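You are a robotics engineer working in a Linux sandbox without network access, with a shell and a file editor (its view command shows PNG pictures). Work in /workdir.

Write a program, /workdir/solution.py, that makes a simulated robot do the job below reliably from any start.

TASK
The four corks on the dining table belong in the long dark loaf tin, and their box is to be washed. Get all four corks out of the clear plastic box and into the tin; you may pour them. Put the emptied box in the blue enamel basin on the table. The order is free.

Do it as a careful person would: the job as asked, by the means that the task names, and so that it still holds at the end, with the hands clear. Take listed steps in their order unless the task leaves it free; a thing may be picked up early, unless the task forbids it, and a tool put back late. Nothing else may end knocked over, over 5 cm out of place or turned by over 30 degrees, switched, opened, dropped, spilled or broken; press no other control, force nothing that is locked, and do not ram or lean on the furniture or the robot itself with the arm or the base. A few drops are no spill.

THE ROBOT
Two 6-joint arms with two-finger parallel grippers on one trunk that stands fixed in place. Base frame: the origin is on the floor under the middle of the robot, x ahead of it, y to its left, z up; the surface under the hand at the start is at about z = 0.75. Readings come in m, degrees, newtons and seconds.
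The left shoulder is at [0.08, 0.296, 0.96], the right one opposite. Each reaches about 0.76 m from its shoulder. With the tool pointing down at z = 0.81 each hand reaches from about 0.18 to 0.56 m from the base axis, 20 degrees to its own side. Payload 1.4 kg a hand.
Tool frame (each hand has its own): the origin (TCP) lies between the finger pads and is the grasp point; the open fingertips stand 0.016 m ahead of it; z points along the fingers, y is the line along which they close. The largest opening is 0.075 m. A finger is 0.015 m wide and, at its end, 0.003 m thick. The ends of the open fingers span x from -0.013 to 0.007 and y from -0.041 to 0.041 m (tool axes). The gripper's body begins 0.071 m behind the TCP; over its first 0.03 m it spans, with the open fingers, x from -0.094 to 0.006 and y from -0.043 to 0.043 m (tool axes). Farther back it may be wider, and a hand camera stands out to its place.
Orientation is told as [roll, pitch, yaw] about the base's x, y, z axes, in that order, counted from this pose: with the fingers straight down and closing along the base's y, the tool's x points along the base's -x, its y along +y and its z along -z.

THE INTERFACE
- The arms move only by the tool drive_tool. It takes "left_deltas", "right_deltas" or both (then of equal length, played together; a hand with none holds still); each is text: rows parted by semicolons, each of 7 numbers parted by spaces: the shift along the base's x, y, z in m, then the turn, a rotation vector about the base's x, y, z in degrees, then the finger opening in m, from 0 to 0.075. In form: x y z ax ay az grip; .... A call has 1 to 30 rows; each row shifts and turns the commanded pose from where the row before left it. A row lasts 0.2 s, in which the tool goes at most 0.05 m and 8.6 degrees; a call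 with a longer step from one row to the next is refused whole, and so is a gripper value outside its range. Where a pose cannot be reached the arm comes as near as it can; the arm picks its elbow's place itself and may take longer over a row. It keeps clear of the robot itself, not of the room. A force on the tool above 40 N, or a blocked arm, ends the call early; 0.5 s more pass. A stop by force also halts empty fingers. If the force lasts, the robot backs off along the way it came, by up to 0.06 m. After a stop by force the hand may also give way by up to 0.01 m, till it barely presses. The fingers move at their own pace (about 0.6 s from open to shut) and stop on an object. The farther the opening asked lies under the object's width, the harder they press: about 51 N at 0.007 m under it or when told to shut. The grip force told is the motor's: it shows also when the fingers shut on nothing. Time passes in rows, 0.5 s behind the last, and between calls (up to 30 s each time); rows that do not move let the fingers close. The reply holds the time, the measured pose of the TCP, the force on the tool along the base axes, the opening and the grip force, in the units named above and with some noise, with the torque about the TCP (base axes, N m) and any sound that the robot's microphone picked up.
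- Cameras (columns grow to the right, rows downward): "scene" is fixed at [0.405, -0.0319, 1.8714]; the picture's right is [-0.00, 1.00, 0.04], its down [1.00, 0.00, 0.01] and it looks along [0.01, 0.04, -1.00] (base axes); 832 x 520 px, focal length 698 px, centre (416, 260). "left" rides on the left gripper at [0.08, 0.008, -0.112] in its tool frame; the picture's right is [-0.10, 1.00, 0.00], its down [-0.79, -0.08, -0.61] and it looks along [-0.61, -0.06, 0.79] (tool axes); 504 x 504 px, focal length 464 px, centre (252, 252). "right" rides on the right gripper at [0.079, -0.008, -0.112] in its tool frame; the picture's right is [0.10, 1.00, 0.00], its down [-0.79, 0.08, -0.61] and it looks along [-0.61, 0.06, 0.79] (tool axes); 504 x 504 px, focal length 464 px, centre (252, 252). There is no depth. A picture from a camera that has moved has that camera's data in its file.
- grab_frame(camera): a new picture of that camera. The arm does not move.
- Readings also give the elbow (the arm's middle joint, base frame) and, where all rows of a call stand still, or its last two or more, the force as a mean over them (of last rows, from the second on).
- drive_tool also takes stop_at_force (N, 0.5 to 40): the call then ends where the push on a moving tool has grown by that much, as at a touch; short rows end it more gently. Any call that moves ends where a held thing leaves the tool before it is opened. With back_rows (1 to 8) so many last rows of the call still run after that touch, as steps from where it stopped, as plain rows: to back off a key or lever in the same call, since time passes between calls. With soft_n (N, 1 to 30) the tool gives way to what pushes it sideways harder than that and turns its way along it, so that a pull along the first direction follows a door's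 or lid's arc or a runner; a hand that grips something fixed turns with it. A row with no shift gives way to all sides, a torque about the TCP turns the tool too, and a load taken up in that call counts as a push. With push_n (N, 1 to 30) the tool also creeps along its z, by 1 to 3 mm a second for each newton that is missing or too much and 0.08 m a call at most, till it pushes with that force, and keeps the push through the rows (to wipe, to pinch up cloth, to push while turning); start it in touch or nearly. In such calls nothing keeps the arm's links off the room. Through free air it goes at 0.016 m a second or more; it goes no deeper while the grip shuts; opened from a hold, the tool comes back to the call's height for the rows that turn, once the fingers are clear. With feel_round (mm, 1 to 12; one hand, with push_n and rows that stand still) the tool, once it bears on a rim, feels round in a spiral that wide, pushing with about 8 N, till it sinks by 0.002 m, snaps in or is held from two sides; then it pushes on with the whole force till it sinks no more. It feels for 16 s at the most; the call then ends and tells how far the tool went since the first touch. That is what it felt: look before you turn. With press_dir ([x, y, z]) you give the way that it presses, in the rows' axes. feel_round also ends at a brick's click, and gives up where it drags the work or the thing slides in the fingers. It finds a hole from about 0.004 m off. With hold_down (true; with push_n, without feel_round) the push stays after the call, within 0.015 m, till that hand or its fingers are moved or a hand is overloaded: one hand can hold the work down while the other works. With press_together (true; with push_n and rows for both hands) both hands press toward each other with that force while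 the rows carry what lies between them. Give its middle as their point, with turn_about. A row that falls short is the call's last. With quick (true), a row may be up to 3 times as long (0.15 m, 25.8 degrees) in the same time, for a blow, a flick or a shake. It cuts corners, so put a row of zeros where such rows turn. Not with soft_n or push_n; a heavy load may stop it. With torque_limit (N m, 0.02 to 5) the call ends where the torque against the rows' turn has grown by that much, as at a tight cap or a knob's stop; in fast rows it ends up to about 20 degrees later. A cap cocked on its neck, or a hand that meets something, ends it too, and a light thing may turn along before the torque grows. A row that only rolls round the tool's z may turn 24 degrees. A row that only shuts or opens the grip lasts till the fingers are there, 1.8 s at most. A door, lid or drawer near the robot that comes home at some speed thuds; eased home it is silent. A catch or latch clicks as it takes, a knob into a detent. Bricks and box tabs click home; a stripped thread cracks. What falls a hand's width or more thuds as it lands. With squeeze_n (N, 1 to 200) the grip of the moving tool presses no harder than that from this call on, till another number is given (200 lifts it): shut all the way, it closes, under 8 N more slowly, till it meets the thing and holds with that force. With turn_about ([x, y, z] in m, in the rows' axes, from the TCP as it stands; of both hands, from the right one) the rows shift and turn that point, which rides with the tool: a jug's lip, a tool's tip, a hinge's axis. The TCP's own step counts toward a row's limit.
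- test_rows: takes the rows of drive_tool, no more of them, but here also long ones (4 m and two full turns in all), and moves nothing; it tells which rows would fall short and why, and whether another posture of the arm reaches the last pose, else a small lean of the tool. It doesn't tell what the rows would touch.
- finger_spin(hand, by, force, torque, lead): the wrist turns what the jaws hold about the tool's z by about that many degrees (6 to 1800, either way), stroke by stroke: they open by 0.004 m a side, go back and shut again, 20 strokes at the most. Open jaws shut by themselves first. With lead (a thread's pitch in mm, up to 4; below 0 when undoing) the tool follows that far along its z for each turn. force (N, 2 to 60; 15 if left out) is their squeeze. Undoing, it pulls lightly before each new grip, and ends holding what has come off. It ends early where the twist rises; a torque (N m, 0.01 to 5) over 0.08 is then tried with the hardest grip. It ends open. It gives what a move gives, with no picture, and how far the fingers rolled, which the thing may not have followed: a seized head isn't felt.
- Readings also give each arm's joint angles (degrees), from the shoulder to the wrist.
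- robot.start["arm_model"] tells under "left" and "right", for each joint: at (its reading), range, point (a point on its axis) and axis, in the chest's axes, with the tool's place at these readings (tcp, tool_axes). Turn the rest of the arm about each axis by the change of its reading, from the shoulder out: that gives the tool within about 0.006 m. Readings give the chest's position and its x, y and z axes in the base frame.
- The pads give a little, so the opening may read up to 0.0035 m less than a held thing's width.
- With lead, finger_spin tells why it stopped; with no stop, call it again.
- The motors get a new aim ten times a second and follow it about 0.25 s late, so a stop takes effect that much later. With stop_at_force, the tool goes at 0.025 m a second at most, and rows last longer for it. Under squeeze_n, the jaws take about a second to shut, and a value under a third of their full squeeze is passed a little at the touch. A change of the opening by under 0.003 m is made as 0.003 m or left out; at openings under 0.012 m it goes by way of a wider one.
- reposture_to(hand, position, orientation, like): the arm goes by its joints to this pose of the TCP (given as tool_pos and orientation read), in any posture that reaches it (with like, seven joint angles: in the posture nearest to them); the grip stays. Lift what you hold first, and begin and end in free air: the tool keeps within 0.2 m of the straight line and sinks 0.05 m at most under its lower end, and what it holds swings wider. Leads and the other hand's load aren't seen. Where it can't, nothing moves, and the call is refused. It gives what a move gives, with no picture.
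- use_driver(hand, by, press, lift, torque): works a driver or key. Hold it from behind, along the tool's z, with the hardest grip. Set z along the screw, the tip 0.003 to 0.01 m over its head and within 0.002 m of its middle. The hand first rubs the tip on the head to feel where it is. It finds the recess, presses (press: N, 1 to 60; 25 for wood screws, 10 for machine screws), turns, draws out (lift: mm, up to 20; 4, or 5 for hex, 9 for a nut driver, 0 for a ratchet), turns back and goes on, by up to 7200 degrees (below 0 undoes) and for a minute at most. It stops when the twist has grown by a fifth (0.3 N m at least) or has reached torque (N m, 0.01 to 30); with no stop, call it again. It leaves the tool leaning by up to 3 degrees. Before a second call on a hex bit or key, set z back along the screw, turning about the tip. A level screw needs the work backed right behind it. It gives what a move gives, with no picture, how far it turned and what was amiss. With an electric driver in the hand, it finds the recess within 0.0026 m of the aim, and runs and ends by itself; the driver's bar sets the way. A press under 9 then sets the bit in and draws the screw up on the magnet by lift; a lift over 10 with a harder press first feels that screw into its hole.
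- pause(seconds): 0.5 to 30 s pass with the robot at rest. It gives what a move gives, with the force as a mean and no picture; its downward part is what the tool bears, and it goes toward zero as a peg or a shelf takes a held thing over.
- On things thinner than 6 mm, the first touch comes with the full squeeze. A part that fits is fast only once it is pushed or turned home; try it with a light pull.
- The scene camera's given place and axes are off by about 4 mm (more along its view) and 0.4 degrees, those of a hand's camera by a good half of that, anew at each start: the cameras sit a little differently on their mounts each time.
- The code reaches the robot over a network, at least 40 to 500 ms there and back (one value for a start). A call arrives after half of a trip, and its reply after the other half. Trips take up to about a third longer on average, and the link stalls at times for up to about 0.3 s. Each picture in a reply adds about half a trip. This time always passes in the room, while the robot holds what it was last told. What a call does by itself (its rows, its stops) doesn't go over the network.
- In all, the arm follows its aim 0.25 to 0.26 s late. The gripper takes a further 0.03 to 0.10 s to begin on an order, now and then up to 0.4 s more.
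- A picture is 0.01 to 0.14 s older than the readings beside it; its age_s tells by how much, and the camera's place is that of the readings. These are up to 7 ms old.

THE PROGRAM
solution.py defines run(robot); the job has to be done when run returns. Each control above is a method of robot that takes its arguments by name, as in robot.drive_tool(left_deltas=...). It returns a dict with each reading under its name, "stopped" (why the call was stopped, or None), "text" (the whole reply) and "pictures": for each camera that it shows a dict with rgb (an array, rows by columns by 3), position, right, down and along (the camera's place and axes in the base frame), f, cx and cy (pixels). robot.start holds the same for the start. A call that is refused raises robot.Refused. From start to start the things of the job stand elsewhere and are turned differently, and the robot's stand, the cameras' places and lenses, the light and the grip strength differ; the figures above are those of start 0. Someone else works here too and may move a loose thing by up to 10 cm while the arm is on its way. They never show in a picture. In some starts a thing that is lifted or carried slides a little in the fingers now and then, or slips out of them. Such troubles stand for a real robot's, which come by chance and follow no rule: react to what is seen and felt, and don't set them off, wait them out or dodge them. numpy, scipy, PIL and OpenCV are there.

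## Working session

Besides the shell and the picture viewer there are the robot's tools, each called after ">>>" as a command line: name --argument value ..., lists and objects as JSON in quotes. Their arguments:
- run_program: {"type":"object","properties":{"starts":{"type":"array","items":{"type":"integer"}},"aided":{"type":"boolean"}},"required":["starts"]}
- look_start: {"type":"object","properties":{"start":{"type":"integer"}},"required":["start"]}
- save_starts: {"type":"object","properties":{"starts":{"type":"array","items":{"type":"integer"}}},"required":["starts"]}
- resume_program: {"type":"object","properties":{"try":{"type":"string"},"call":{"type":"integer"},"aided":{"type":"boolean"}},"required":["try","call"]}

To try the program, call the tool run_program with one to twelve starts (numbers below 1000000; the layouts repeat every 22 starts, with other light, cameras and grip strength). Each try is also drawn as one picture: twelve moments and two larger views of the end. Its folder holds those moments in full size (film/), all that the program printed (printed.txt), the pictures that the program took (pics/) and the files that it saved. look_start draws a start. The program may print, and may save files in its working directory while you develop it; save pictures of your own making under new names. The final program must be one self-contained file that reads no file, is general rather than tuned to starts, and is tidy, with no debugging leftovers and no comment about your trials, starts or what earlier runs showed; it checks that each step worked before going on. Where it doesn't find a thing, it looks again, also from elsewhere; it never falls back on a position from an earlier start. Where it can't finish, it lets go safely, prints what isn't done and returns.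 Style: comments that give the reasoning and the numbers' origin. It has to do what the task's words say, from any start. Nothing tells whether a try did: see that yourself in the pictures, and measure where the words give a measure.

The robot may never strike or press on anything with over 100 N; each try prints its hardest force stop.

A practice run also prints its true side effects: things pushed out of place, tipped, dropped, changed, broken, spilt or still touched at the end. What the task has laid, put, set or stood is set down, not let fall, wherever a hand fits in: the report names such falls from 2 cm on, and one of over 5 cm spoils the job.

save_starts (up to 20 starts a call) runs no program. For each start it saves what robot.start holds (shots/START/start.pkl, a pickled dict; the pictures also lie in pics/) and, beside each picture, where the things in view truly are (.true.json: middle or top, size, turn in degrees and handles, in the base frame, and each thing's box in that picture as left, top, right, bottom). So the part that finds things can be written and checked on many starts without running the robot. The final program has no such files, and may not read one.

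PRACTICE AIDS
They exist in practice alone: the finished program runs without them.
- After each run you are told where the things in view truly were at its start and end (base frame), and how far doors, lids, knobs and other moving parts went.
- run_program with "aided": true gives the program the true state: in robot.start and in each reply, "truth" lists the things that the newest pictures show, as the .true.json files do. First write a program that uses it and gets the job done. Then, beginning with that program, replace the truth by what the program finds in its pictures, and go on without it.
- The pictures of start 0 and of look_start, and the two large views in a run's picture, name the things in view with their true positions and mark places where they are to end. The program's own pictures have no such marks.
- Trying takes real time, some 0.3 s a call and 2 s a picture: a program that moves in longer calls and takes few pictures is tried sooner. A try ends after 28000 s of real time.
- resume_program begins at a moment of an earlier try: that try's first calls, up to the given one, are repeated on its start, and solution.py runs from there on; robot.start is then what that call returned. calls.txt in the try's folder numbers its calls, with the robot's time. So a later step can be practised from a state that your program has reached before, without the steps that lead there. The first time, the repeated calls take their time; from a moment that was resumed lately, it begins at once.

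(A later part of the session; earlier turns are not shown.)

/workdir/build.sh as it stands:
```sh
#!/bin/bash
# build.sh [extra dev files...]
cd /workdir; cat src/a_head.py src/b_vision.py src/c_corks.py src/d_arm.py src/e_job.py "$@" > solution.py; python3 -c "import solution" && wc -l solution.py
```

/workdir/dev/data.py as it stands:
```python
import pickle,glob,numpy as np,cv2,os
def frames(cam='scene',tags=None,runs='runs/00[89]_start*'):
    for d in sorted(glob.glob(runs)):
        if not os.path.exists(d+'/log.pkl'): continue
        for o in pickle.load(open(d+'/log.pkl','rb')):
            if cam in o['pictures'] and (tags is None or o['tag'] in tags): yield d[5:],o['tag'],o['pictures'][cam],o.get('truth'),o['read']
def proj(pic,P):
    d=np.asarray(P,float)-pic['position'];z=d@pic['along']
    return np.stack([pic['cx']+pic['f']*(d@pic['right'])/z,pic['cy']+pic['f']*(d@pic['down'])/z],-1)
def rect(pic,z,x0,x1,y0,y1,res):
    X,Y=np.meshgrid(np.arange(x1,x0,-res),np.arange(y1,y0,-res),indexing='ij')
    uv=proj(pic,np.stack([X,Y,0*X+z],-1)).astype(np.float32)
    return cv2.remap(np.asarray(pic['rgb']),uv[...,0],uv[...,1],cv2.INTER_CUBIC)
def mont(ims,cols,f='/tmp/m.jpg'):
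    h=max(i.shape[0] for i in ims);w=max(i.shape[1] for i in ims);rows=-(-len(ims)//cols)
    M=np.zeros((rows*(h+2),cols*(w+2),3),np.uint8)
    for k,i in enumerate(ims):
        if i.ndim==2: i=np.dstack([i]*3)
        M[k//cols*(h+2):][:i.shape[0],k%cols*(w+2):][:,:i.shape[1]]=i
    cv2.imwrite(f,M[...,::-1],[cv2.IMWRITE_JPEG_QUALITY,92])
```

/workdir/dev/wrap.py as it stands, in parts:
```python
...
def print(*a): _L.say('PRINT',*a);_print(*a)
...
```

>>> run_program --starts '[41000,41001,41002,41003,41004,41005,41006,41007,41008,41009,41010,41011]'

```text
start 41000: the program ran to its end; ended at 134 s after 65 calls; force stops 0; side effects: none; picture: runs/021_start41000/film.png
truly, at the start (base frame, m): cork middle [0.55, 0.01, 0.768], turned 90.0 degrees; loaf tin middle [0.426, -0.284, 0.785], turned -13.0 degrees; cork middle [0.55, 0.07, 0.768], turned 90.0 degrees; cork middle [0.49, 0.01, 0.768], turned 90.0 degrees; cork middle [0.49, 0.07, 0.768], turned 90.0 degrees; food box middle [0.52, 0.04, 0.785], turned 90.0 degrees; enamel basin middle [0.54, 0.3, 0.786], turned 90.0 degrees
truly, at the end (base frame, m): cork middle [0.368, -0.28, 0.768], turned -30.0 degrees; loaf tin middle [0.426, -0.284, 0.785], turned -13.0 degrees; cork middle [0.423, -0.307, 0.768], turned 0.0 degrees; cork middle [0.334, -0.269, 0.768], turned 140.0 degrees; cork middle [0.453, -0.311, 0.768], turned -32.0 degrees; food box middle [0.54, 0.295, 0.809], turned 88.0 degrees; enamel basin middle [0.54, 0.3, 0.786], turned 90.0 degrees; napkin middle [0.46, -0.55, 0.752], its own corners [[0.536, -0.627, 0.751], [0.537, -0.62, 0.752], [0.532, -0.622, 0.753], [0.53, -0.623, 0.754]], 26% lying open
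Setback: the right arm stopped: out of reach.
Done: the corks are in the tin and the box is in the basin.

start 41001: the program ran to its end; ended at 103 s after 48 calls; force stops 0; side effects: none; picture: runs/021_start41001/film.png
truly, at the start (base frame, m): cork middle [0.45, 0.06, 0.768], turned 90.0 degrees; loaf tin middle [0.382, -0.221, 0.785], turned 62.0 degrees; cork middle [0.45, 0.12, 0.768], turned 90.0 degrees; cork middle [0.39, 0.06, 0.768], turned 90.0 degrees; cork middle [0.39, 0.12, 0.768], turned 90.0 degrees; food box middle [0.42, 0.09, 0.785], turned 90.0 degrees; enamel basin middle [0.44, 0.35, 0.786], turned 90.0 degrees; pepper shaker middle [0.6, -0.16, 0.792], turned 90.0 degrees; salt shaker middle [0.6, -0.22, 0.792], turned 90.0 degrees
truly, at the end (base frame, m): cork middle [0.365, -0.316, 0.775], turned 76.0 degrees; loaf tin middle [0.382, -0.221, 0.785], turned 62.0 degrees; cork middle [0.335, -0.271, 0.768], turned -126.0 degrees; cork middle [0.334, -0.301, 0.768], turned 74.0 degrees; cork middle [0.407, -0.231, 0.768], turned -27.0 degrees; food box middle [0.446, 0.346, 0.809], turned 88.0 degrees; enamel basin middle [0.44, 0.35, 0.786], turned 90.0 degrees; napkin middle [0.36, -0.5, 0.752], its own corners [[0.436, -0.577, 0.751], [0.437, -0.57, 0.752], [0.432, -0.572, 0.753], [0.43, -0.573, 0.754]], 26% lying open; fork middle [0.5, -0.48, 0.752], turned 90.0 degrees
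Done: the corks are in the tin and the box is in the basin.

start 41002: the program ran to its end; ended at 109 s after 46 calls; force stops 0; side effects: none; picture: runs/021_start41002/film.png
truly, at the start (base frame, m): cork middle [0.5, -0.04, 0.768], turned 90.0 degrees; loaf tin middle [0.431, -0.301, 0.785], turned 105.0 degrees; cork middle [0.5, 0.02, 0.768], turned 90.0 degrees; cork middle [0.44, -0.04, 0.768], turned 90.0 degrees; cork middle [0.44, 0.02, 0.768], turned 90.0 degrees; food box middle [0.47, -0.01, 0.785], turned 90.0 degrees; enamel basin middle [0.49, 0.25, 0.786], turned 90.0 degrees; pepper shaker middle [0.65, -0.26, 0.792], turned 90.0 degrees; salt shaker middle [0.65, -0.32, 0.792], turned 90.0 degrees
truly, at the end (base frame, m): cork middle [0.441, -0.231, 0.768], turned -164.0 degrees; loaf tin middle [0.431, -0.301, 0.785], turned 105.0 degrees; cork middle [0.452, -0.277, 0.768], turned 64.0 degrees; cork middle [0.394, -0.224, 0.768], turned 30.0 degrees; cork middle [0.411, -0.258, 0.768], turned 12.0 degrees; food box middle [0.489, 0.247, 0.809], turned 102.0 degrees; enamel basin middle [0.49, 0.25, 0.786], turned 90.0 degrees; napkin middle [0.41, -0.6, 0.752], its own corners [[0.486, -0.677, 0.751], [0.487, -0.67, 0.752], [0.482, -0.672, 0.753], [0.48, -0.673, 0.754]], 26% lying open; fork middle [0.55, -0.58, 0.752], turned 90.0 degrees
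Done: the corks are in the tin and the box is in the basin.

start 41003: the program ran to its end; ended at 96 s after 48 calls; force stops 0; side effects: none; picture: runs/021_start41003/film.png
truly, at the start (base frame, m): cork middle [0.45, 0.01, 0.768], turned 90.0 degrees; loaf tin middle [0.399, -0.194, 0.785], turned -133.0 degrees; cork middle [0.45, 0.07, 0.768], turned 90.0 degrees; cork middle [0.39, 0.01, 0.768], turned 90.0 degrees; cork middle [0.39, 0.07, 0.768], turned 90.0 degrees; food box middle [0.42, 0.04, 0.785], turned 90.0 degrees; enamel basin middle [0.44, 0.3, 0.786], turned 90.0 degrees; pepper shaker middle [0.6, -0.21, 0.792], turned 90.0 degrees; salt shaker middle [0.6, -0.27, 0.792], turned 90.0 degrees
truly, at the end (base frame, m): cork middle [0.366, -0.232, 0.768], turned 123.0 degrees; loaf tin middle [0.399, -0.194, 0.785], turned -133.0 degrees; cork middle [0.407, -0.228, 0.768], turned 19.0 degrees; cork middle [0.394, -0.202, 0.768], turned 87.0 degrees; cork middle [0.386, -0.256, 0.768], turned 148.0 degrees; food box middle [0.446, 0.299, 0.809], turned 103.0 degrees; enamel basin middle [0.44, 0.3, 0.786], turned 90.0 degrees; napkin middle [0.36, -0.55, 0.752], its own corners [[0.436, -0.627, 0.751], [0.437, -0.62, 0.752], [0.431, -0.622, 0.753], [0.43, -0.623, 0.754]], 26% lying open; fork middle [0.5, -0.53, 0.752], turned 90.0 degrees
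Done: the corks are in the tin and the box is in the basin.

start 41004: the program ran to its end; ended at 121 s after 48 calls; force stops 0; side effects: none; picture: runs/021_start41004/film.png
truly, at the start (base frame, m): cork middle [0.5, 0.06, 0.768], turned 90.0 degrees; loaf tin middle [0.437, -0.102, 0.785], turned 1.0 degrees; cork middle [0.5, 0.12, 0.768], turned 90.0 degrees; cork middle [0.44, 0.06, 0.768], turned 90.0 degrees; cork middle [0.44, 0.12, 0.768], turned 90.0 degrees; food box middle [0.47, 0.09, 0.785], turned 90.0 degrees; enamel basin middle [0.49, 0.35, 0.786], turned 90.0 degrees
truly, at the end (base frame, m): cork middle [0.462, -0.131, 0.768], turned -11.0 degrees; loaf tin middle [0.437, -0.102, 0.785], turned 1.0 degrees; cork middle [0.509, -0.071, 0.768], turned -139.0 degrees; cork middle [0.45, -0.079, 0.768], turned -60.0 degrees; cork middle [0.415, -0.131, 0.768], turned -11.0 degrees; food box middle [0.486, 0.354, 0.809], turned 113.0 degrees; enamel basin middle [0.49, 0.35, 0.786], turned 90.0 degrees; napkin middle [0.41, -0.5, 0.752], its own corners [[0.486, -0.577, 0.751], [0.487, -0.57, 0.752], [0.482, -0.572, 0.753], [0.48, -0.573, 0.754]], 26% lying open; fork middle [0.55, -0.48, 0.752], turned 90.0 degrees
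Done: the corks are in the tin and the box is in the basin.

start 41005: the program ran to its end; ended at 110 s after 46 calls; force stops 0; side effects: none; picture: runs/021_start41005/film.png
truly, at the start (base frame, m): cork middle [0.5, -0.04, 0.768], turned 90.0 degrees; loaf tin middle [0.48, -0.324, 0.785], turned -86.0 degrees; cork middle [0.5, 0.02, 0.768], turned 90.0 degrees; cork middle [0.44, -0.04, 0.768], turned 90.0 degrees; cork middle [0.44, 0.02, 0.768], turned 90.0 degrees; food box middle [0.47, -0.01, 0.785], turned 90.0 degrees; enamel basin middle [0.49, 0.25, 0.786], turned 90.0 degrees; pepper shaker middle [0.65, -0.26, 0.792], turned 90.0 degrees; salt shaker middle [0.65, -0.32, 0.792], turned 90.0 degrees
truly, at the end (base frame, m): cork middle [0.507, -0.326, 0.768], turned 113.0 degrees; loaf tin middle [0.48, -0.324, 0.785], turned -86.0 degrees; cork middle [0.478, -0.307, 0.768], turned 150.0 degrees; cork middle [0.503, -0.242, 0.768], turned 89.0 degrees; cork middle [0.454, -0.253, 0.768], turned 153.0 degrees; food box middle [0.489, 0.25, 0.809], turned 93.0 degrees; enamel basin middle [0.491, 0.251, 0.786], turned 89.0 degrees; napkin middle [0.41, -0.6, 0.752], its own corners [[0.486, -0.677, 0.751], [0.487, -0.67, 0.752], [0.482, -0.672, 0.753], [0.48, -0.673, 0.754]], 26% lying open; fork middle [0.55, -0.58, 0.752], turned 90.0 degrees
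Done: the corks are in the tin and the box is in the basin.

start 41006: the program ran to its end; ended at 210 s after 92 calls; force stops 0; side effects: none; picture: runs/021_start41006/film.png
truly, at the start (base frame, m): cork middle [0.5, 0.01, 0.768], turned 90.0 degrees; loaf tin middle [0.399, -0.183, 0.785], turned 91.0 degrees; cork middle [0.5, 0.07, 0.768], turned 90.0 degrees; cork middle [0.44, 0.01, 0.768], turned 90.0 degrees; cork middle [0.44, 0.07, 0.768], turned 90.0 degrees; food box middle [0.47, 0.04, 0.785], turned 90.0 degrees; enamel basin middle [0.49, 0.3, 0.786], turned 90.0 degrees
truly, at the end (base frame, m): loaf tin middle [0.399, -0.183, 0.785], turned 91.0 degrees; cork middle [0.431, -0.097, 0.768], turned -11.0 degrees; cork middle [0.398, -0.094, 0.796], turned -125.0 degrees; cork middle [0.37, -0.154, 0.768], turned -29.0 degrees; food box middle [0.494, 0.299, 0.809], turned 108.0 degrees; enamel basin middle [0.49, 0.3, 0.786], turned 90.0 degrees; napkin middle [0.41, -0.55, 0.752], its own corners [[0.486, -0.627, 0.751], [0.487, -0.62, 0.752], [0.481, -0.622, 0.753], [0.48, -0.623, 0.754]], 26% lying open; fork middle [0.55, -0.53, 0.752], turned 90.0 degrees
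Not done: only 3 of the 4 corks are seen in the tin.

start 41007: the program ran to its end; ended at 101 s after 47 calls; force stops 0; side effects: none; picture: runs/021_start41007/film.png
truly, at the start (base frame, m): cork middle [0.55, 0.01, 0.768], turned 90.0 degrees; loaf tin middle [0.452, -0.246, 0.785], turned 156.0 degrees; cork middle [0.55, 0.07, 0.768], turned 90.0 degrees; cork middle [0.49, 0.01, 0.768], turned 90.0 degrees; cork middle [0.49, 0.07, 0.768], turned 90.0 degrees; food box middle [0.52, 0.04, 0.785], turned 90.0 degrees; enamel basin middle [0.54, 0.3, 0.786], turned 90.0 degrees
truly, at the end (base frame, m): cork middle [0.465, -0.277, 0.768], turned -13.0 degrees; loaf tin middle [0.452, -0.246, 0.785], turned 156.0 degrees; cork middle [0.494, -0.286, 0.768], turned -119.0 degrees; cork middle [0.449, -0.213, 0.768], turned -128.0 degrees; cork middle [0.405, -0.255, 0.768], turned -75.0 degrees; food box middle [0.543, 0.301, 0.809], turned 111.0 degrees; enamel basin middle [0.54, 0.3, 0.786], turned 90.0 degrees; napkin middle [0.46, -0.55, 0.752], its own corners [[0.536, -0.627, 0.751], [0.537, -0.62, 0.752], [0.532, -0.622, 0.753], [0.53, -0.623, 0.754]], 26% lying open
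Done: the corks are in the tin and the box is in the basin.

start 41008: the program ran to its end; ended at 116 s after 48 calls; force stops 0; side effects: none; picture: runs/021_start41008/film.png
truly, at the start (base frame, m): cork middle [0.5, 0.06, 0.768], turned 90.0 degrees; loaf tin middle [0.476, -0.185, 0.785], turned 49.0 degrees; cork middle [0.5, 0.12, 0.768], turned 90.0 degrees; cork middle [0.44, 0.06, 0.768], turned 90.0 degrees; cork middle [0.44, 0.12, 0.768], turned 90.0 degrees; food box middle [0.47, 0.09, 0.785], turned 90.0 degrees; enamel basin middle [0.49, 0.35, 0.786], turned 90.0 degrees
truly, at the end (base frame, m): cork middle [0.464, -0.184, 0.768], turned -5.0 degrees; loaf tin middle [0.476, -0.185, 0.785], turned 49.0 degrees; cork middle [0.511, -0.186, 0.774], turned 166.0 degrees; cork middle [0.453, -0.235, 0.768], turned 33.0 degrees; cork middle [0.485, -0.217, 0.768], turned 14.0 degrees; food box middle [0.493, 0.354, 0.809], turned 93.0 degrees; enamel basin middle [0.49, 0.351, 0.786], turned 89.0 degrees; napkin middle [0.41, -0.5, 0.752], its own corners [[0.486, -0.577, 0.751], [0.487, -0.57, 0.752], [0.482, -0.572, 0.753], [0.48, -0.573, 0.754]], 26% lying open; fork middle [0.55, -0.48, 0.752], turned 90.0 degrees
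Done: the corks are in the tin and the box is in the basin.

start 41009: the program ran to its end; ended at 115 s after 52 calls; force stops 0; side effects: none; picture: runs/021_start41009/film.png
truly, at the start (base frame, m): cork middle [0.55, -0.04, 0.768], turned 90.0 degrees; loaf tin middle [0.444, -0.312, 0.785], turned 9.0 degrees; cork middle [0.55, 0.02, 0.768], turned 90.0 degrees; cork middle [0.49, -0.04, 0.768], turned 90.0 degrees; cork middle [0.49, 0.02, 0.768], turned 90.0 degrees; food box middle [0.52, -0.01, 0.785], turned 90.0 degrees; enamel basin middle [0.54, 0.25, 0.786], turned 90.0 degrees
truly, at the end (base frame, m): cork middle [0.392, -0.339, 0.768], turned 158.0 degrees; loaf tin middle [0.444, -0.312, 0.785], turned 9.0 degrees; cork middle [0.526, -0.267, 0.768], turned 79.0 degrees; cork middle [0.372, -0.305, 0.768], turned -152.0 degrees; cork middle [0.439, -0.333, 0.768], turned -1.0 degrees; food box middle [0.535, 0.244, 0.809], turned 104.0 degrees; enamel basin middle [0.54, 0.25, 0.786], turned 90.0 degrees; napkin middle [0.46, -0.6, 0.752], its own corners [[0.536, -0.677, 0.751], [0.537, -0.67, 0.752], [0.532, -0.672, 0.753], [0.53, -0.673, 0.754]], 26% lying open
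Done: the corks are in the tin and the box is in the basin.

start 41010: the program ran to its end; ended at 103 s after 48 calls; force stops 0; side effects: none; picture: runs/021_start41010/film.png
truly, at the start (base frame, m): cork middle [0.5, 0.01, 0.768], turned 90.0 degrees; loaf tin middle [0.383, -0.192, 0.785], turned -161.0 degrees; cork middle [0.5, 0.07, 0.768], turned 90.0 degrees; cork middle [0.44, 0.01, 0.768], turned 90.0 degrees; cork middle [0.44, 0.07, 0.768], turned 90.0 degrees; food box middle [0.47, 0.04, 0.785], turned 90.0 degrees; enamel basin middle [0.49, 0.3, 0.786], turned 90.0 degrees
truly, at the end (base frame, m): cork middle [0.362, -0.168, 0.768], turned -30.0 degrees; loaf tin middle [0.383, -0.192, 0.785], turned -161.0 degrees; cork middle [0.323, -0.247, 0.768], turned 157.0 degrees; cork middle [0.291, -0.201, 0.768], turned 23.0 degrees; cork middle [0.329, -0.181, 0.768], turned -135.0 degrees; food box middle [0.492, 0.303, 0.809], turned 89.0 degrees; enamel basin middle [0.49, 0.3, 0.786], turned 90.0 degrees; napkin middle [0.41, -0.55, 0.752], its own corners [[0.486, -0.627, 0.751], [0.487, -0.62, 0.752], [0.482, -0.622, 0.753], [0.48, -0.623, 0.754]], 26% lying open; fork middle [0.55, -0.53, 0.752], turned 90.0 degrees
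Done: the corks are in the tin and the box is in the basin.

start 41011: the program ran to its end; ended at 105 s after 46 calls; force stops 0; side effects: none; picture: runs/021_start41011/film.png
truly, at the start (base frame, m): cork middle [0.5, 0.01, 0.768], turned 90.0 degrees; loaf tin middle [0.432, -0.296, 0.785], turned 91.0 degrees; cork middle [0.5, 0.07, 0.768], turned 90.0 degrees; cork middle [0.44, 0.01, 0.768], turned 90.0 degrees; cork middle [0.44, 0.07, 0.768], turned 90.0 degrees; food box middle [0.47, 0.04, 0.785], turned 90.0 degrees; enamel basin middle [0.49, 0.3, 0.786], turned 90.0 degrees
truly, at the end (base frame, m): cork middle [0.419, -0.389, 0.768], turned -93.0 degrees; loaf tin middle [0.432, -0.296, 0.785], turned 91.0 degrees; cork middle [0.413, -0.34, 0.768], turned 82.0 degrees; cork middle [0.449, -0.351, 0.768], turned 86.0 degrees; cork middle [0.452, -0.389, 0.768], turned 26.0 degrees; food box middle [0.494, 0.3, 0.809], turned 90.0 degrees; enamel basin middle [0.49, 0.3, 0.786], turned 90.0 degrees; napkin middle [0.41, -0.55, 0.752], its own corners [[0.486, -0.627, 0.751], [0.487, -0.62, 0.752], [0.482, -0.622, 0.753], [0.48, -0.623, 0.754]], 26% lying open; fork middle [0.55, -0.53, 0.752], turned 90.0 degrees
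Done: the corks are in the tin and the box is in the basin.
```

View /workdir/runs/021_start41006/film.png

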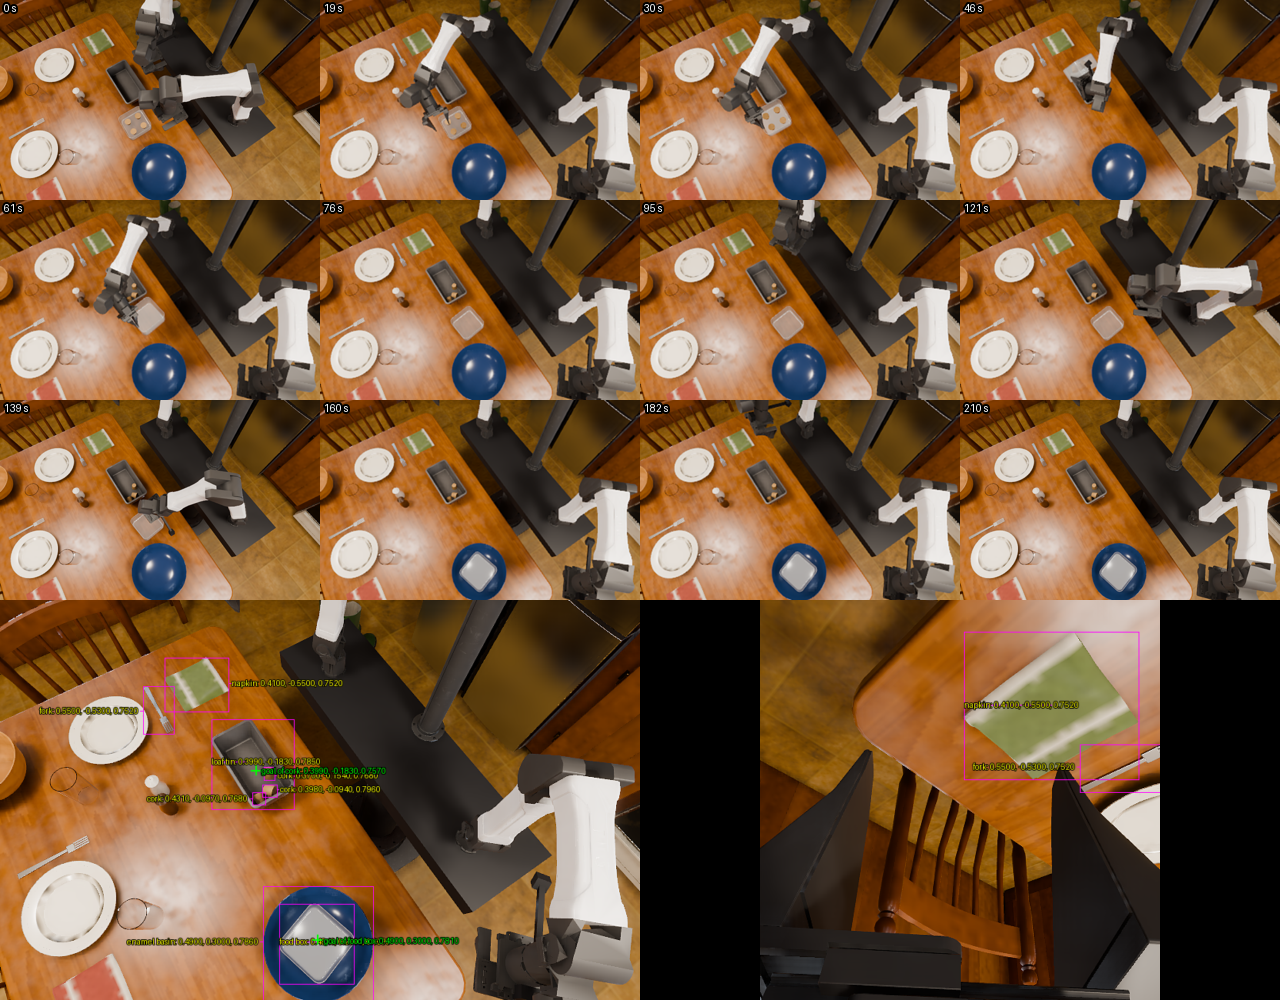

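```bash
cd /workdir && ls runs/021_start41006 runs/021_start41006/pics | head -80 | tr '\n' ' '; echo; cut -c1-220 runs/021_start41000/calls.txt | sed -n 1,34p
```

```text
runs/021_start41006: calls.txt film film.png pics printed.txt solution.py  runs/021_start41006/pics: 000_left.json 000_left.png 000_right.json 000_right.png 000_scene.json 000_scene.png 004_scene.json 004_scene.png 009_scene.json 009_scene.png 011_scene.json 011_scene.png 018_scene.json 018_scene.png 020_scene.json 020_scene.png 027_scene.json 027_scene.png 030_scene.json 030_scene.png 039_scene.json 039_scene.png 041_right.json 041_right.png 044_right.json 044_right.png 046_right.json 046_right.png 049_right.json 049_right.png 051_right.json 051_right.png 055_left.json 055_left.png 058_left.json 058_left.png 060_left.json 060_left.png 063_left.json 063_left.png 065_left.json 065_left.png 070_scene.json 070_scene.png 072_scene.json 072_scene.png 079_scene.json 079_scene.png 086_scene.json 086_scene.png 088_right.json 088_right.png 091_right.json 091_right.png 093_right.json 093_right.png 095_right.json 095_right.png 098_right.json 098_right.png 101_left.json 101_left.png 104_left.json 104_left.png 106_left.json 106_left.png 108_left.json 108_left.png 111_left.json 111_left.png 
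1 4.8 s drive_tool
2 9.7 s drive_tool
3 9.9 s grab_frame
4 18.4 s drive_tool
5 19.6 s drive_tool
6 19.7 s grab_frame
7 22.0 s drive_tool
8 22.1 s grab_frame
9 23.6 s drive_tool
10 24.8 s drive_tool
11 26.1 s drive_tool
12 28.2 s drive_tool
13 33.0 s drive_tool
14 33.1 s grab_frame
15 36.7 s drive_tool
16 36.8 s grab_frame
17 43.7 s drive_tool
18 45.6 s drive_tool
19 48.9 s drive_tool
20 53.5 s drive_tool
21 53.7 s grab_frame
22 58.7 s drive_tool
23 58.8 s grab_frame
24 61.5 s drive_tool
25 62.7 s drive_tool
26 64.3 s drive_tool
27 64.4 s grab_frame
28 66.3 s drive_tool
29 69.2 s drive_tool
30 69.4 s grab_frame
31 71.7 s drive_tool
32 73.0 s drive_tool
33 74.4 s drive_tool
34 76.3 s drive_tool
```

```bash
cd /workdir && cat > dev/t21.py <<'EOF'
import sys,json,cv2,numpy as np,glob
sys.path[:0]=['dev','.']
from data import *
d=sys.argv[1];P=np.array(eval(sys.argv[2]));ims=[]
for n in sys.argv[3:]:
    f=glob.glob(d+'/pics/'+n+'_*.png')[0];j=json.load(open(f[:-4]+'.json'));im=cv2.imread(f)[...,::-1]
    j={k:(np.array(v) if isinstance(v,list) else v) for k,v in j.items()}
    try: c=proj(j,P).astype(int)
    except Exception as e: print(j);raise
    r=45 if 'scene' in f else 110
    im=cv2.copyMakeBorder(im,400,400,400,400,0);c=np.clip(c+400,r,np.array(im.shape[1::-1])-r)
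    ims.append(cv2.resize(im[c[1]-r:c[1]+r,c[0]-r:c[0]+r],(300,300),interpolation=cv2.INTER_CUBIC))
mont(ims,4)
EOF
python3 dev/t21.py runs/021_start41006 "[0.4,-0.11,0.78]" 086 093 095 098 104 106 108 111
```

```text
(no output)
```

View /tmp/m.jpg

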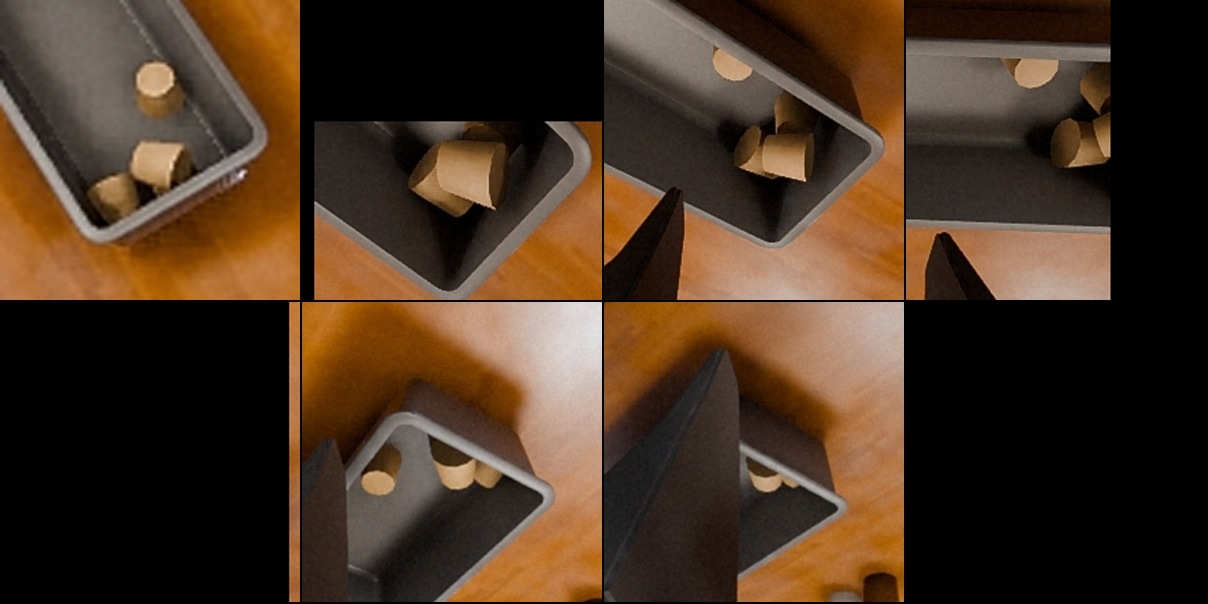

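```bash
cd /workdir && cp solution.py dev/final_a.py && ./build.sh dev/wrap.py
```

```text
1037 solution.py
```

>>> run_program --starts '[41000,52012,52013,52014,52015,52016,52017,52018,52019,52020,52021,52022]' --aided true

```text
start 41000: the program ran to its end; ended at 116 s after 53 calls; force stops 0; side effects: none; picture: runs/022_start41000/film.png
truly, at the start (base frame, m): cork middle [0.55, 0.01, 0.768], turned 90.0 degrees; loaf tin middle [0.426, -0.284, 0.785], turned -13.0 degrees; cork middle [0.55, 0.07, 0.768], turned 90.0 degrees; cork middle [0.49, 0.01, 0.768], turned 90.0 degrees; cork middle [0.49, 0.07, 0.768], turned 90.0 degrees; food box middle [0.52, 0.04, 0.785], turned 90.0 degrees; enamel basin middle [0.54, 0.3, 0.786], turned 90.0 degrees
truly, at the end (base frame, m): cork middle [0.389, -0.305, 0.768], turned -170.0 degrees; loaf tin middle [0.426, -0.284, 0.785], turned -13.0 degrees; cork middle [0.403, -0.247, 0.768], turned -122.0 degrees; cork middle [0.358, -0.296, 0.768], turned 121.0 degrees; cork middle [0.43, -0.314, 0.768], turned 24.0 degrees; food box middle [0.536, 0.295, 0.809], turned 88.0 degrees; enamel basin middle [0.54, 0.3, 0.786], turned 90.0 degrees; napkin middle [0.46, -0.55, 0.752], its own corners [[0.536, -0.627, 0.751], [0.537, -0.62, 0.752], [0.532, -0.622, 0.753], [0.53, -0.623, 0.754]], 26% lying open
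Setback: the right arm stopped: out of reach.
Done: the corks are in the tin and the box is in the basin.

start 52012: the program ran to its end; ended at 105 s after 46 calls; force stops 0; side effects: none; picture: runs/022_start52012/film.png
truly, at the start (base frame, m): cork middle [0.55, -0.04, 0.768], turned 90.0 degrees; loaf tin middle [0.46, -0.306, 0.785], turned -111.0 degrees; cork middle [0.55, 0.02, 0.768], turned 90.0 degrees; cork middle [0.49, -0.04, 0.768], turned 90.0 degrees; cork middle [0.49, 0.02, 0.768], turned 90.0 degrees; food box middle [0.52, -0.01, 0.785], turned 90.0 degrees; enamel basin middle [0.54, 0.25, 0.786], turned 90.0 degrees
truly, at the end (base frame, m): cork middle [0.478, -0.254, 0.768], turned 7.0 degrees; loaf tin middle [0.46, -0.306, 0.785], turned -111.0 degrees; cork middle [0.448, -0.26, 0.768], turned -112.0 degrees; cork middle [0.499, -0.225, 0.768], turned -170.0 degrees; cork middle [0.468, -0.213, 0.768], turned 157.0 degrees; food box middle [0.542, 0.251, 0.809], turned 91.0 degrees; enamel basin middle [0.54, 0.25, 0.786], turned 90.0 degrees; napkin middle [0.46, -0.6, 0.752], its own corners [[0.536, -0.677, 0.751], [0.537, -0.67, 0.752], [0.532, -0.672, 0.753], [0.53, -0.673, 0.754]], 26% lying open
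Done: the corks are in the tin and the box is in the basin.

start 52013: the program ran to its end; ended at 105 s after 48 calls; force stops 0; side effects: none; picture: runs/022_start52013/film.png
truly, at the start (base frame, m): cork middle [0.5, 0.01, 0.768], turned 90.0 degrees; loaf tin middle [0.362, -0.2, 0.785], turned 38.0 degrees; cork middle [0.5, 0.07, 0.768], turned 90.0 degrees; cork middle [0.44, 0.01, 0.768], turned 90.0 degrees; cork middle [0.44, 0.07, 0.768], turned 90.0 degrees; food box middle [0.47, 0.04, 0.785], turned 90.0 degrees; enamel basin middle [0.49, 0.3, 0.786], turned 90.0 degrees; pepper shaker middle [0.65, -0.21, 0.792], turned 90.0 degrees; salt shaker middle [0.65, -0.27, 0.792], turned 90.0 degrees
truly, at the end (base frame, m): cork middle [0.364, -0.231, 0.768], turned -8.0 degrees; loaf tin middle [0.362, -0.2, 0.785], turned 38.0 degrees; cork middle [0.278, -0.233, 0.768], turned 96.0 degrees; cork middle [0.312, -0.276, 0.768], turned -75.0 degrees; cork middle [0.341, -0.183, 0.768], turned 138.0 degrees; food box middle [0.487, 0.302, 0.809], turned 90.0 degrees; enamel basin middle [0.49, 0.3, 0.786], turned 90.0 degrees; napkin middle [0.41, -0.55, 0.752], its own corners [[0.486, -0.627, 0.751], [0.487, -0.62, 0.752], [0.482, -0.622, 0.753], [0.48, -0.623, 0.754]], 26% lying open; fork middle [0.55, -0.53, 0.752], turned 90.0 degrees
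Done: the corks are in the tin and the box is in the basin.

start 52014: the program ran to its end; ended at 101 s after 46 calls; force stops 0; side effects: none; picture: runs/022_start52014/film.png
truly, at the start (base frame, m): cork middle [0.45, 0.01, 0.768], turned 90.0 degrees; loaf tin middle [0.424, -0.242, 0.785], turned -122.0 degrees; cork middle [0.45, 0.07, 0.768], turned 90.0 degrees; cork middle [0.39, 0.01, 0.768], turned 90.0 degrees; cork middle [0.39, 0.07, 0.768], turned 90.0 degrees; food box middle [0.42, 0.04, 0.785], turned 90.0 degrees; enamel basin middle [0.44, 0.3, 0.786], turned 90.0 degrees; pepper shaker middle [0.6, -0.21, 0.792], turned 90.0 degrees
truly, at the end (base frame, m): cork middle [0.497, -0.187, 0.768], turned 165.0 degrees; loaf tin middle [0.424, -0.242, 0.785], turned -122.0 degrees; cork middle [0.4, -0.23, 0.768], turned 111.0 degrees; cork middle [0.414, -0.199, 0.768], turned -111.0 degrees; cork middle [0.431, -0.233, 0.768], turned -28.0 degrees; food box middle [0.448, 0.293, 0.809], turned 89.0 degrees; enamel basin middle [0.44, 0.3, 0.786], turned 90.0 degrees; napkin middle [0.36, -0.55, 0.752], its own corners [[0.436, -0.627, 0.751], [0.437, -0.62, 0.752], [0.432, -0.622, 0.753], [0.43, -0.623, 0.754]], 26% lying open; fork middle [0.5, -0.53, 0.752], turned 90.0 degrees
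Done: the corks are in the tin and the box is in the basin.

start 52015: the program ran to its end; ended at 105 s after 47 calls; force stops 0; side effects: none; picture: runs/022_start52015/film.png
truly, at the start (base frame, m): cork middle [0.55, 0.06, 0.768], turned 90.0 degrees; loaf tin middle [0.46, -0.287, 0.785], turned 177.0 degrees; cork middle [0.55, 0.12, 0.768], turned 90.0 degrees; cork middle [0.49, 0.06, 0.768], turned 90.0 degrees; cork middle [0.49, 0.12, 0.768], turned 90.0 degrees; food box middle [0.52, 0.09, 0.785], turned 90.0 degrees; enamel basin middle [0.54, 0.35, 0.786], turned 90.0 degrees
truly, at the end (base frame, m): cork middle [0.462, -0.261, 0.768], turned 39.0 degrees; loaf tin middle [0.46, -0.287, 0.785], turned 177.0 degrees; cork middle [0.548, -0.261, 0.768], turned -121.0 degrees; cork middle [0.377, -0.275, 0.768], turned 20.0 degrees; cork middle [0.416, -0.316, 0.768], turned -80.0 degrees; food box middle [0.544, 0.354, 0.809], turned 87.0 degrees; enamel basin middle [0.541, 0.349, 0.786], turned 90.0 degrees; napkin middle [0.46, -0.5, 0.752], its own corners [[0.536, -0.577, 0.751], [0.537, -0.57, 0.752], [0.532, -0.572, 0.753], [0.53, -0.573, 0.754]], 26% lying open
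Done: the corks are in the tin and the box is in the basin.

start 52016: the program ran to its end; ended at 101 s after 46 calls; force stops 0; side effects: none; picture: runs/022_start52016/film.png
truly, at the start (base frame, m): cork middle [0.5, -0.04, 0.768], turned 90.0 degrees; loaf tin middle [0.409, -0.361, 0.785], turned -60.0 degrees; cork middle [0.5, 0.02, 0.768], turned 90.0 degrees; cork middle [0.44, -0.04, 0.768], turned 90.0 degrees; cork middle [0.44, 0.02, 0.768], turned 90.0 degrees; food box middle [0.47, -0.01, 0.785], turned 90.0 degrees; enamel basin middle [0.49, 0.25, 0.786], turned 90.0 degrees; pepper shaker middle [0.65, -0.26, 0.792], turned 90.0 degrees
truly, at the end (base frame, m): cork middle [0.408, -0.365, 0.768], turned -99.0 degrees; loaf tin middle [0.409, -0.361, 0.785], turned -60.0 degrees; cork middle [0.451, -0.421, 0.768], turned -94.0 degrees; cork middle [0.417, -0.431, 0.768], turned 87.0 degrees; cork middle [0.434, -0.454, 0.768], turned -165.0 degrees; food box middle [0.496, 0.256, 0.809], turned 89.0 degrees; enamel basin middle [0.49, 0.25, 0.786], turned 90.0 degrees; napkin middle [0.41, -0.6, 0.752], its own corners [[0.486, -0.677, 0.751], [0.487, -0.67, 0.752], [0.482, -0.672, 0.753], [0.48, -0.673, 0.754]], 26% lying open; fork middle [0.55, -0.58, 0.752], turned 90.0 degrees
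Done: the corks are in the tin and the box is in the basin.

start 52017: the program ran to its end; ended at 101 s after 49 calls; force stops 0; side effects: none; picture: runs/022_start52017/film.png
truly, at the start (base frame, m): cork middle [0.45, 0.01, 0.768], turned 90.0 degrees; loaf tin middle [0.413, -0.2, 0.785], turned 52.0 degrees; cork middle [0.45, 0.07, 0.768], turned 90.0 degrees; cork middle [0.39, 0.01, 0.768], turned 90.0 degrees; cork middle [0.39, 0.07, 0.768], turned 90.0 degrees; food box middle [0.42, 0.04, 0.785], turned 90.0 degrees; enamel basin middle [0.44, 0.3, 0.786], turned 90.0 degrees; pepper shaker middle [0.6, -0.21, 0.792], turned 90.0 degrees; salt shaker middle [0.6, -0.27, 0.792], turned 90.0 degrees
truly, at the end (base frame, m): cork middle [0.378, -0.236, 0.768], turned -64.0 degrees; loaf tin middle [0.413, -0.2, 0.785], turned 52.0 degrees; cork middle [0.397, -0.266, 0.768], turned 162.0 degrees; cork middle [0.423, -0.22, 0.768], turned 170.0 degrees; cork middle [0.449, -0.208, 0.768], turned 51.0 degrees; food box middle [0.44, 0.298, 0.809], turned 101.0 degrees; enamel basin middle [0.441, 0.299, 0.786], turned 90.0 degrees; napkin middle [0.36, -0.55, 0.752], its own corners [[0.436, -0.627, 0.751], [0.437, -0.62, 0.752], [0.431, -0.622, 0.753], [0.43, -0.623, 0.754]], 26% lying open; fork middle [0.5, -0.53, 0.752], turned 90.0 degrees
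Done: the corks are in the tin and the box is in the basin.

start 52018: the program ran to its end; ended at 107 s after 48 calls; force stops 0; side effects: none; picture: runs/022_start52018/film.png
truly, at the start (base frame, m): cork middle [0.5, 0.06, 0.768], turned 90.0 degrees; loaf tin middle [0.363, -0.153, 0.785], turned -122.0 degrees; cork middle [0.5, 0.12, 0.768], turned 90.0 degrees; cork middle [0.44, 0.06, 0.768], turned 90.0 degrees; cork middle [0.44, 0.12, 0.768], turned 90.0 degrees; food box middle [0.47, 0.09, 0.785], turned 90.0 degrees; enamel basin middle [0.49, 0.35, 0.786], turned 90.0 degrees
truly, at the end (base frame, m): cork middle [0.334, -0.145, 0.768], turned -75.0 degrees; loaf tin middle [0.363, -0.153, 0.785], turned -122.0 degrees; cork middle [0.392, -0.12, 0.768], turned 80.0 degrees; cork middle [0.386, -0.15, 0.768], turned -87.0 degrees; cork middle [0.367, -0.097, 0.768], turned -37.0 degrees; food box middle [0.496, 0.346, 0.809], turned 89.0 degrees; enamel basin middle [0.49, 0.35, 0.786], turned 90.0 degrees; napkin middle [0.41, -0.5, 0.752], its own corners [[0.486, -0.577, 0.751], [0.487, -0.57, 0.752], [0.481, -0.572, 0.753], [0.48, -0.573, 0.754]], 26% lying open; fork middle [0.55, -0.48, 0.752], turned 90.0 degrees
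Done: the corks are in the tin and the box is in the basin.

start 52019: the program ran to its end; ended at 116 s after 48 calls; force stops 0; side effects: none; picture: runs/022_start52019/film.png
truly, at the start (base frame, m): cork middle [0.45, 0.01, 0.768], turned 90.0 degrees; loaf tin middle [0.442, -0.18, 0.785], turned 100.0 degrees; cork middle [0.45, 0.07, 0.768], turned 90.0 degrees; cork middle [0.39, 0.01, 0.768], turned 90.0 degrees; cork middle [0.39, 0.07, 0.768], turned 90.0 degrees; food box middle [0.42, 0.04, 0.785], turned 90.0 degrees; enamel basin middle [0.44, 0.3, 0.786], turned 90.0 degrees; napkin middle [0.36, -0.55, 0.752], its own corners [[0.436, -0.627, 0.751], [0.437, -0.62, 0.752], [0.431, -0.622, 0.753], [0.43, -0.623, 0.754]], 26% lying open; fork middle [0.5, -0.53, 0.752], turned 90.0 degrees; salt shaker middle [0.6, -0.27, 0.792], turned 90.0 degrees
truly, at the end (base frame, m): cork middle [0.418, -0.215, 0.768], turned -6.0 degrees; loaf tin middle [0.442, -0.18, 0.785], turned 100.0 degrees; cork middle [0.473, -0.185, 0.768], turned -132.0 degrees; cork middle [0.434, -0.265, 0.768], turned 43.0 degrees; cork middle [0.449, -0.206, 0.768], turned 94.0 degrees; food box middle [0.435, 0.292, 0.809], turned 114.0 degrees; enamel basin middle [0.439, 0.3, 0.786], turned 91.0 degrees; napkin middle [0.36, -0.55, 0.752], its own corners [[0.436, -0.627, 0.751], [0.437, -0.62, 0.752], [0.431, -0.622, 0.753], [0.43, -0.623, 0.754]], 26% lying open; fork middle [0.5, -0.53, 0.752], turned 90.0 degrees
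Done: the corks are in the tin and the box is in the basin.

start 52020: the program ran to its end; ended at 111 s after 47 calls; force stops 0; side effects: none; picture: runs/022_start52020/film.png
truly, at the start (base frame, m): cork middle [0.45, 0.06, 0.768], turned 90.0 degrees; loaf tin middle [0.316, -0.163, 0.785], turned 128.0 degrees; cork middle [0.45, 0.12, 0.768], turned 90.0 degrees; cork middle [0.39, 0.06, 0.768], turned 90.0 degrees; cork middle [0.39, 0.12, 0.768], turned 90.0 degrees; food box middle [0.42, 0.09, 0.785], turned 90.0 degrees; enamel basin middle [0.44, 0.35, 0.786], turned 90.0 degrees; pepper shaker middle [0.6, -0.16, 0.792], turned 90.0 degrees; salt shaker middle [0.6, -0.22, 0.792], turned 90.0 degrees
truly, at the end (base frame, m): cork middle [0.298, -0.138, 0.768], turned -40.0 degrees; loaf tin middle [0.316, -0.163, 0.785], turned 128.0 degrees; cork middle [0.265, -0.144, 0.768], turned -97.0 degrees; cork middle [0.273, -0.115, 0.768], turned 137.0 degrees; cork middle [0.247, -0.103, 0.768], turned -151.0 degrees; food box middle [0.439, 0.361, 0.809], turned 69.0 degrees; enamel basin middle [0.44, 0.35, 0.786], turned 90.0 degrees; napkin middle [0.36, -0.5, 0.752], its own corners [[0.436, -0.577, 0.751], [0.437, -0.57, 0.752], [0.432, -0.572, 0.753], [0.43, -0.573, 0.754]], 26% lying open; fork middle [0.5, -0.48, 0.752], turned 90.0 degrees
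Done: the corks are in the tin and the box is in the basin.

start 52021: the program ran to its end; ended at 102 s after 48 calls; force stops 0; side effects: none; picture: runs/022_start52021/film.png
truly, at the start (base frame, m): cork middle [0.5, 0.06, 0.768], turned 90.0 degrees; loaf tin middle [0.393, -0.139, 0.785], turned -96.0 degrees; cork middle [0.5, 0.12, 0.768], turned 90.0 degrees; cork middle [0.44, 0.06, 0.768], turned 90.0 degrees; cork middle [0.44, 0.12, 0.768], turned 90.0 degrees; food box middle [0.47, 0.09, 0.785], turned 90.0 degrees; enamel basin middle [0.49, 0.35, 0.786], turned 90.0 degrees
truly, at the end (base frame, m): cork middle [0.408, -0.171, 0.768], turned 56.0 degrees; loaf tin middle [0.393, -0.139, 0.785], turned -96.0 degrees; cork middle [0.42, -0.126, 0.768], turned -79.0 degrees; cork middle [0.402, -0.233, 0.768], turned 84.0 degrees; cork middle [0.416, -0.206, 0.774], turned 67.0 degrees; food box middle [0.495, 0.356, 0.809], turned 110.0 degrees; enamel basin middle [0.49, 0.35, 0.786], turned 90.0 degrees; napkin middle [0.41, -0.5, 0.752], its own corners [[0.486, -0.577, 0.751], [0.487, -0.57, 0.752], [0.481, -0.572, 0.753], [0.48, -0.573, 0.754]], 26% lying open; fork middle [0.55, -0.48, 0.752], turned 90.0 degrees
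Done: the corks are in the tin and the box is in the basin.

start 52022: the program ran to its end; ended at 117 s after 53 calls; force stops 0; side effects: none; picture: runs/022_start52022/film.png
truly, at the start (base frame, m): cork middle [0.55, 0.01, 0.768], turned 90.0 degrees; loaf tin middle [0.426, -0.284, 0.785], turned -13.0 degrees; cork middle [0.55, 0.07, 0.768], turned 90.0 degrees; cork middle [0.49, 0.01, 0.768], turned 90.0 degrees; cork middle [0.49, 0.07, 0.768], turned 90.0 degrees; food box middle [0.52, 0.04, 0.785], turned 90.0 degrees; enamel basin middle [0.54, 0.3, 0.786], turned 90.0 degrees
truly, at the end (base frame, m): cork middle [0.412, -0.3, 0.768], turned -40.0 degrees; loaf tin middle [0.426, -0.284, 0.785], turned -13.0 degrees; cork middle [0.468, -0.322, 0.768], turned -50.0 degrees; cork middle [0.41, -0.263, 0.768], turned 44.0 degrees; cork middle [0.448, -0.298, 0.768], turned -38.0 degrees; food box middle [0.541, 0.301, 0.809], turned 89.0 degrees; enamel basin middle [0.54, 0.3, 0.786], turned 90.0 degrees; napkin middle [0.46, -0.55, 0.752], its own corners [[0.536, -0.627, 0.751], [0.537, -0.62, 0.752], [0.532, -0.622, 0.753], [0.53, -0.623, 0.754]], 26% lying open
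Done: the corks are in the tin and the box is in the basin.
```

```bash
cd /workdir; ./build.sh; grep -v "^        T" runs/022_start41000/log.txt | grep -B12 -A10 "PRINT Setback" | cut -c1-330; python3 dev/ev.py 'runs/022_start*'
```

```text
989 solution.py
 45.6 r pour/_tiplog/tip [ 491 -279  931] F [-3.7, 2.8, -0.2] w 0.0021  ['heard: thud'] 
 48.8 r pour/_tiplog/tip [ 492 -281  934] F [-3.5, 3.2, 0.2] w 0.0021   
 53.5 r pour/_tiplog/tip [ 448 -137  914] F [-1.4, -3.4, -0.3] w 0.0021   
      pic 6 scene pour/stand_box
 58.7 r pour/stand_box/travel [457  44 917] F [-4.1, -1.6, 1.0] w 0.0021   
      pic 7 scene pour/stand_box
      = find tin(428,-288,820|166 fit 0.83)
      = find basin(542,296,820|0 fit 0.98)
 61.6 r pour/stand_box/put_down/settle [468  50 824] F [0.1, -0.3, 5.3] w 0.0021   
 62.9 r pour/stand_box/put_down/settle [466  50 824] F [1.8, 0.5, 7.1] w 0.0021   
      = settle [ -6  -5 -19]
 64.5 r pour/stand_box/put_down [466  50 826] F [1.3, 0.2, 0.9] w 0.03  ["right hand out of reach, approached as far as the arm can: row 1 (row 1: the arm can't take that pose from this posture; short by 0.0 m and 4.0 degrees)"] 
PRINT Setback: the right arm stopped: out of reach.
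      pic 8 scene free_hands/stand_box
 66.6 r free_hands/stand_box/rise [452  39 871] F [0.2, 0.6, -1.8] w 0.03   
 69.5 r free_hands/stand_box/travel [373  34 885] F [2.8, 1.1, -0.9] w 0.03   
      pic 9 scene free_hands/stand_box
      = find tin(429,-288,820|167 fit 0.93)
      = find basin(542,296,820|0 fit 0.98)
 72.0 r free_hands/stand_box/put_down/settle [385  45 812] F [0.5, -0.6, 1.1] w 0.03   
 73.1 r free_hands/stand_box/put_down/settle [385  45 805] F [-1.2, -1.7, 1.8] w 0.03   
      = settle [0 0 0]
 74.6 r free_hands/stand_box/put_down [385  45 805] F [-1.8, -2.2, 1.9] w 0.03   
pour n 12 mean [-4.1 -1.  -7.3] rms [ 9.8  7.8 10.5] tilt 122.0 128.0
 gain 0.5 [9.8 7.8] [21.5 15.5]
 gain 1 [9.8 7.8] [21.5 15.5]
basin [6.8 7. ] corr [6.8 7. ]
```

```bash
cd /workdir && grep -A1 "^ *[0-9.]* r pour" runs/022_start41000/log.txt | grep -v "^--" | sed 's/ F .* w / w /; s/co([^)]*) *//g; s/lo([^)]*) *//; s/ti([^)]*) *//; s/ba([^)]*) *//' | paste - - | sed 's/  */ /g' | cut -c1-150; grep "choose_grip" runs/022_start41000/log.txt; grep -h -B1 "= settle" runs/0{14,17,22}_start*/log.txt | grep "= settle" | awk '{print}' | tr -d '[]' | awk '{z=$NF; if (z<-10) n++; if(z<-15) m++; t++} END{print t,n,m}'
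```

```text
 18.0 r pour/take_box/travel [460 41 918] w 0.0601 	 T bo(520,40,785|90,0) 
 19.2 r pour/take_box [464 44 888] w 0.0601 	 T bo(520,40,785|90,0) 
 21.6 r pour/take_box/settle [460 45 809] w 0.0601 	 T bo(520,40,785|90,0) 
 23.2 r pour/take_box [459 45 809] w 0.03 	 T bo(520,40,785|90,0) 
 24.5 r pour/take_box [459 45 808] w 0.012 	 T bo(520,40,785|90,0) 
 25.9 r pour/take_box [460 46 809] w 0.0021 	 T bo(523,39,785|89,0) 
 28.0 r pour/take_box [458 42 902] w 0.0021 	 T bo(518,37,874|88,4) 
 32.9 r pour/travel [ 446 -139 909] w 0.0021 	 T bo(400,-181,883|-49,3) 
 36.6 r pour/_tiplog/tip [ 472 -205 954] w 0.0021 	 T bo(411,-199,923|-19,75) 
 43.7 r pour/_tiplog/tip [ 490 -276 933] w 0.0021 ['heard: thud'] 	 T bo(427,-250,923|58,119) 
 45.6 r pour/_tiplog/tip [ 491 -279 931] w 0.0021 ['heard: thud'] 	 T bo(428,-253,924|62,122) 
 48.8 r pour/_tiplog/tip [ 492 -281 934] w 0.0021 	 T bo(429,-255,926|61,123) 
 53.5 r pour/_tiplog/tip [ 448 -137 914] w 0.0021 	 T bo(402,-179,888|-49,4) 
 58.7 r pour/stand_box/travel [457 44 917] w 0.0021 	 T bo(517,40,878|88,3) 
 61.6 r pour/stand_box/put_down/settle [468 50 824] w 0.0021 	 T bo(530,46,789|88,3) 
 62.9 r pour/stand_box/put_down/settle [466 50 824] w 0.0021 	 T bo(529,46,790|89,4) 
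 64.5 r pour/stand_box/put_down [466 50 826] w 0.03 ["right hand out of reach, approached as far as the arm can: row 1 (row 1: the arm can't take that
      = choose_grip grip(right yaw 90 side -1 lean 60)
      = choose_grip grip(left yaw -0 side 1 lean 50)
164 9 5
```

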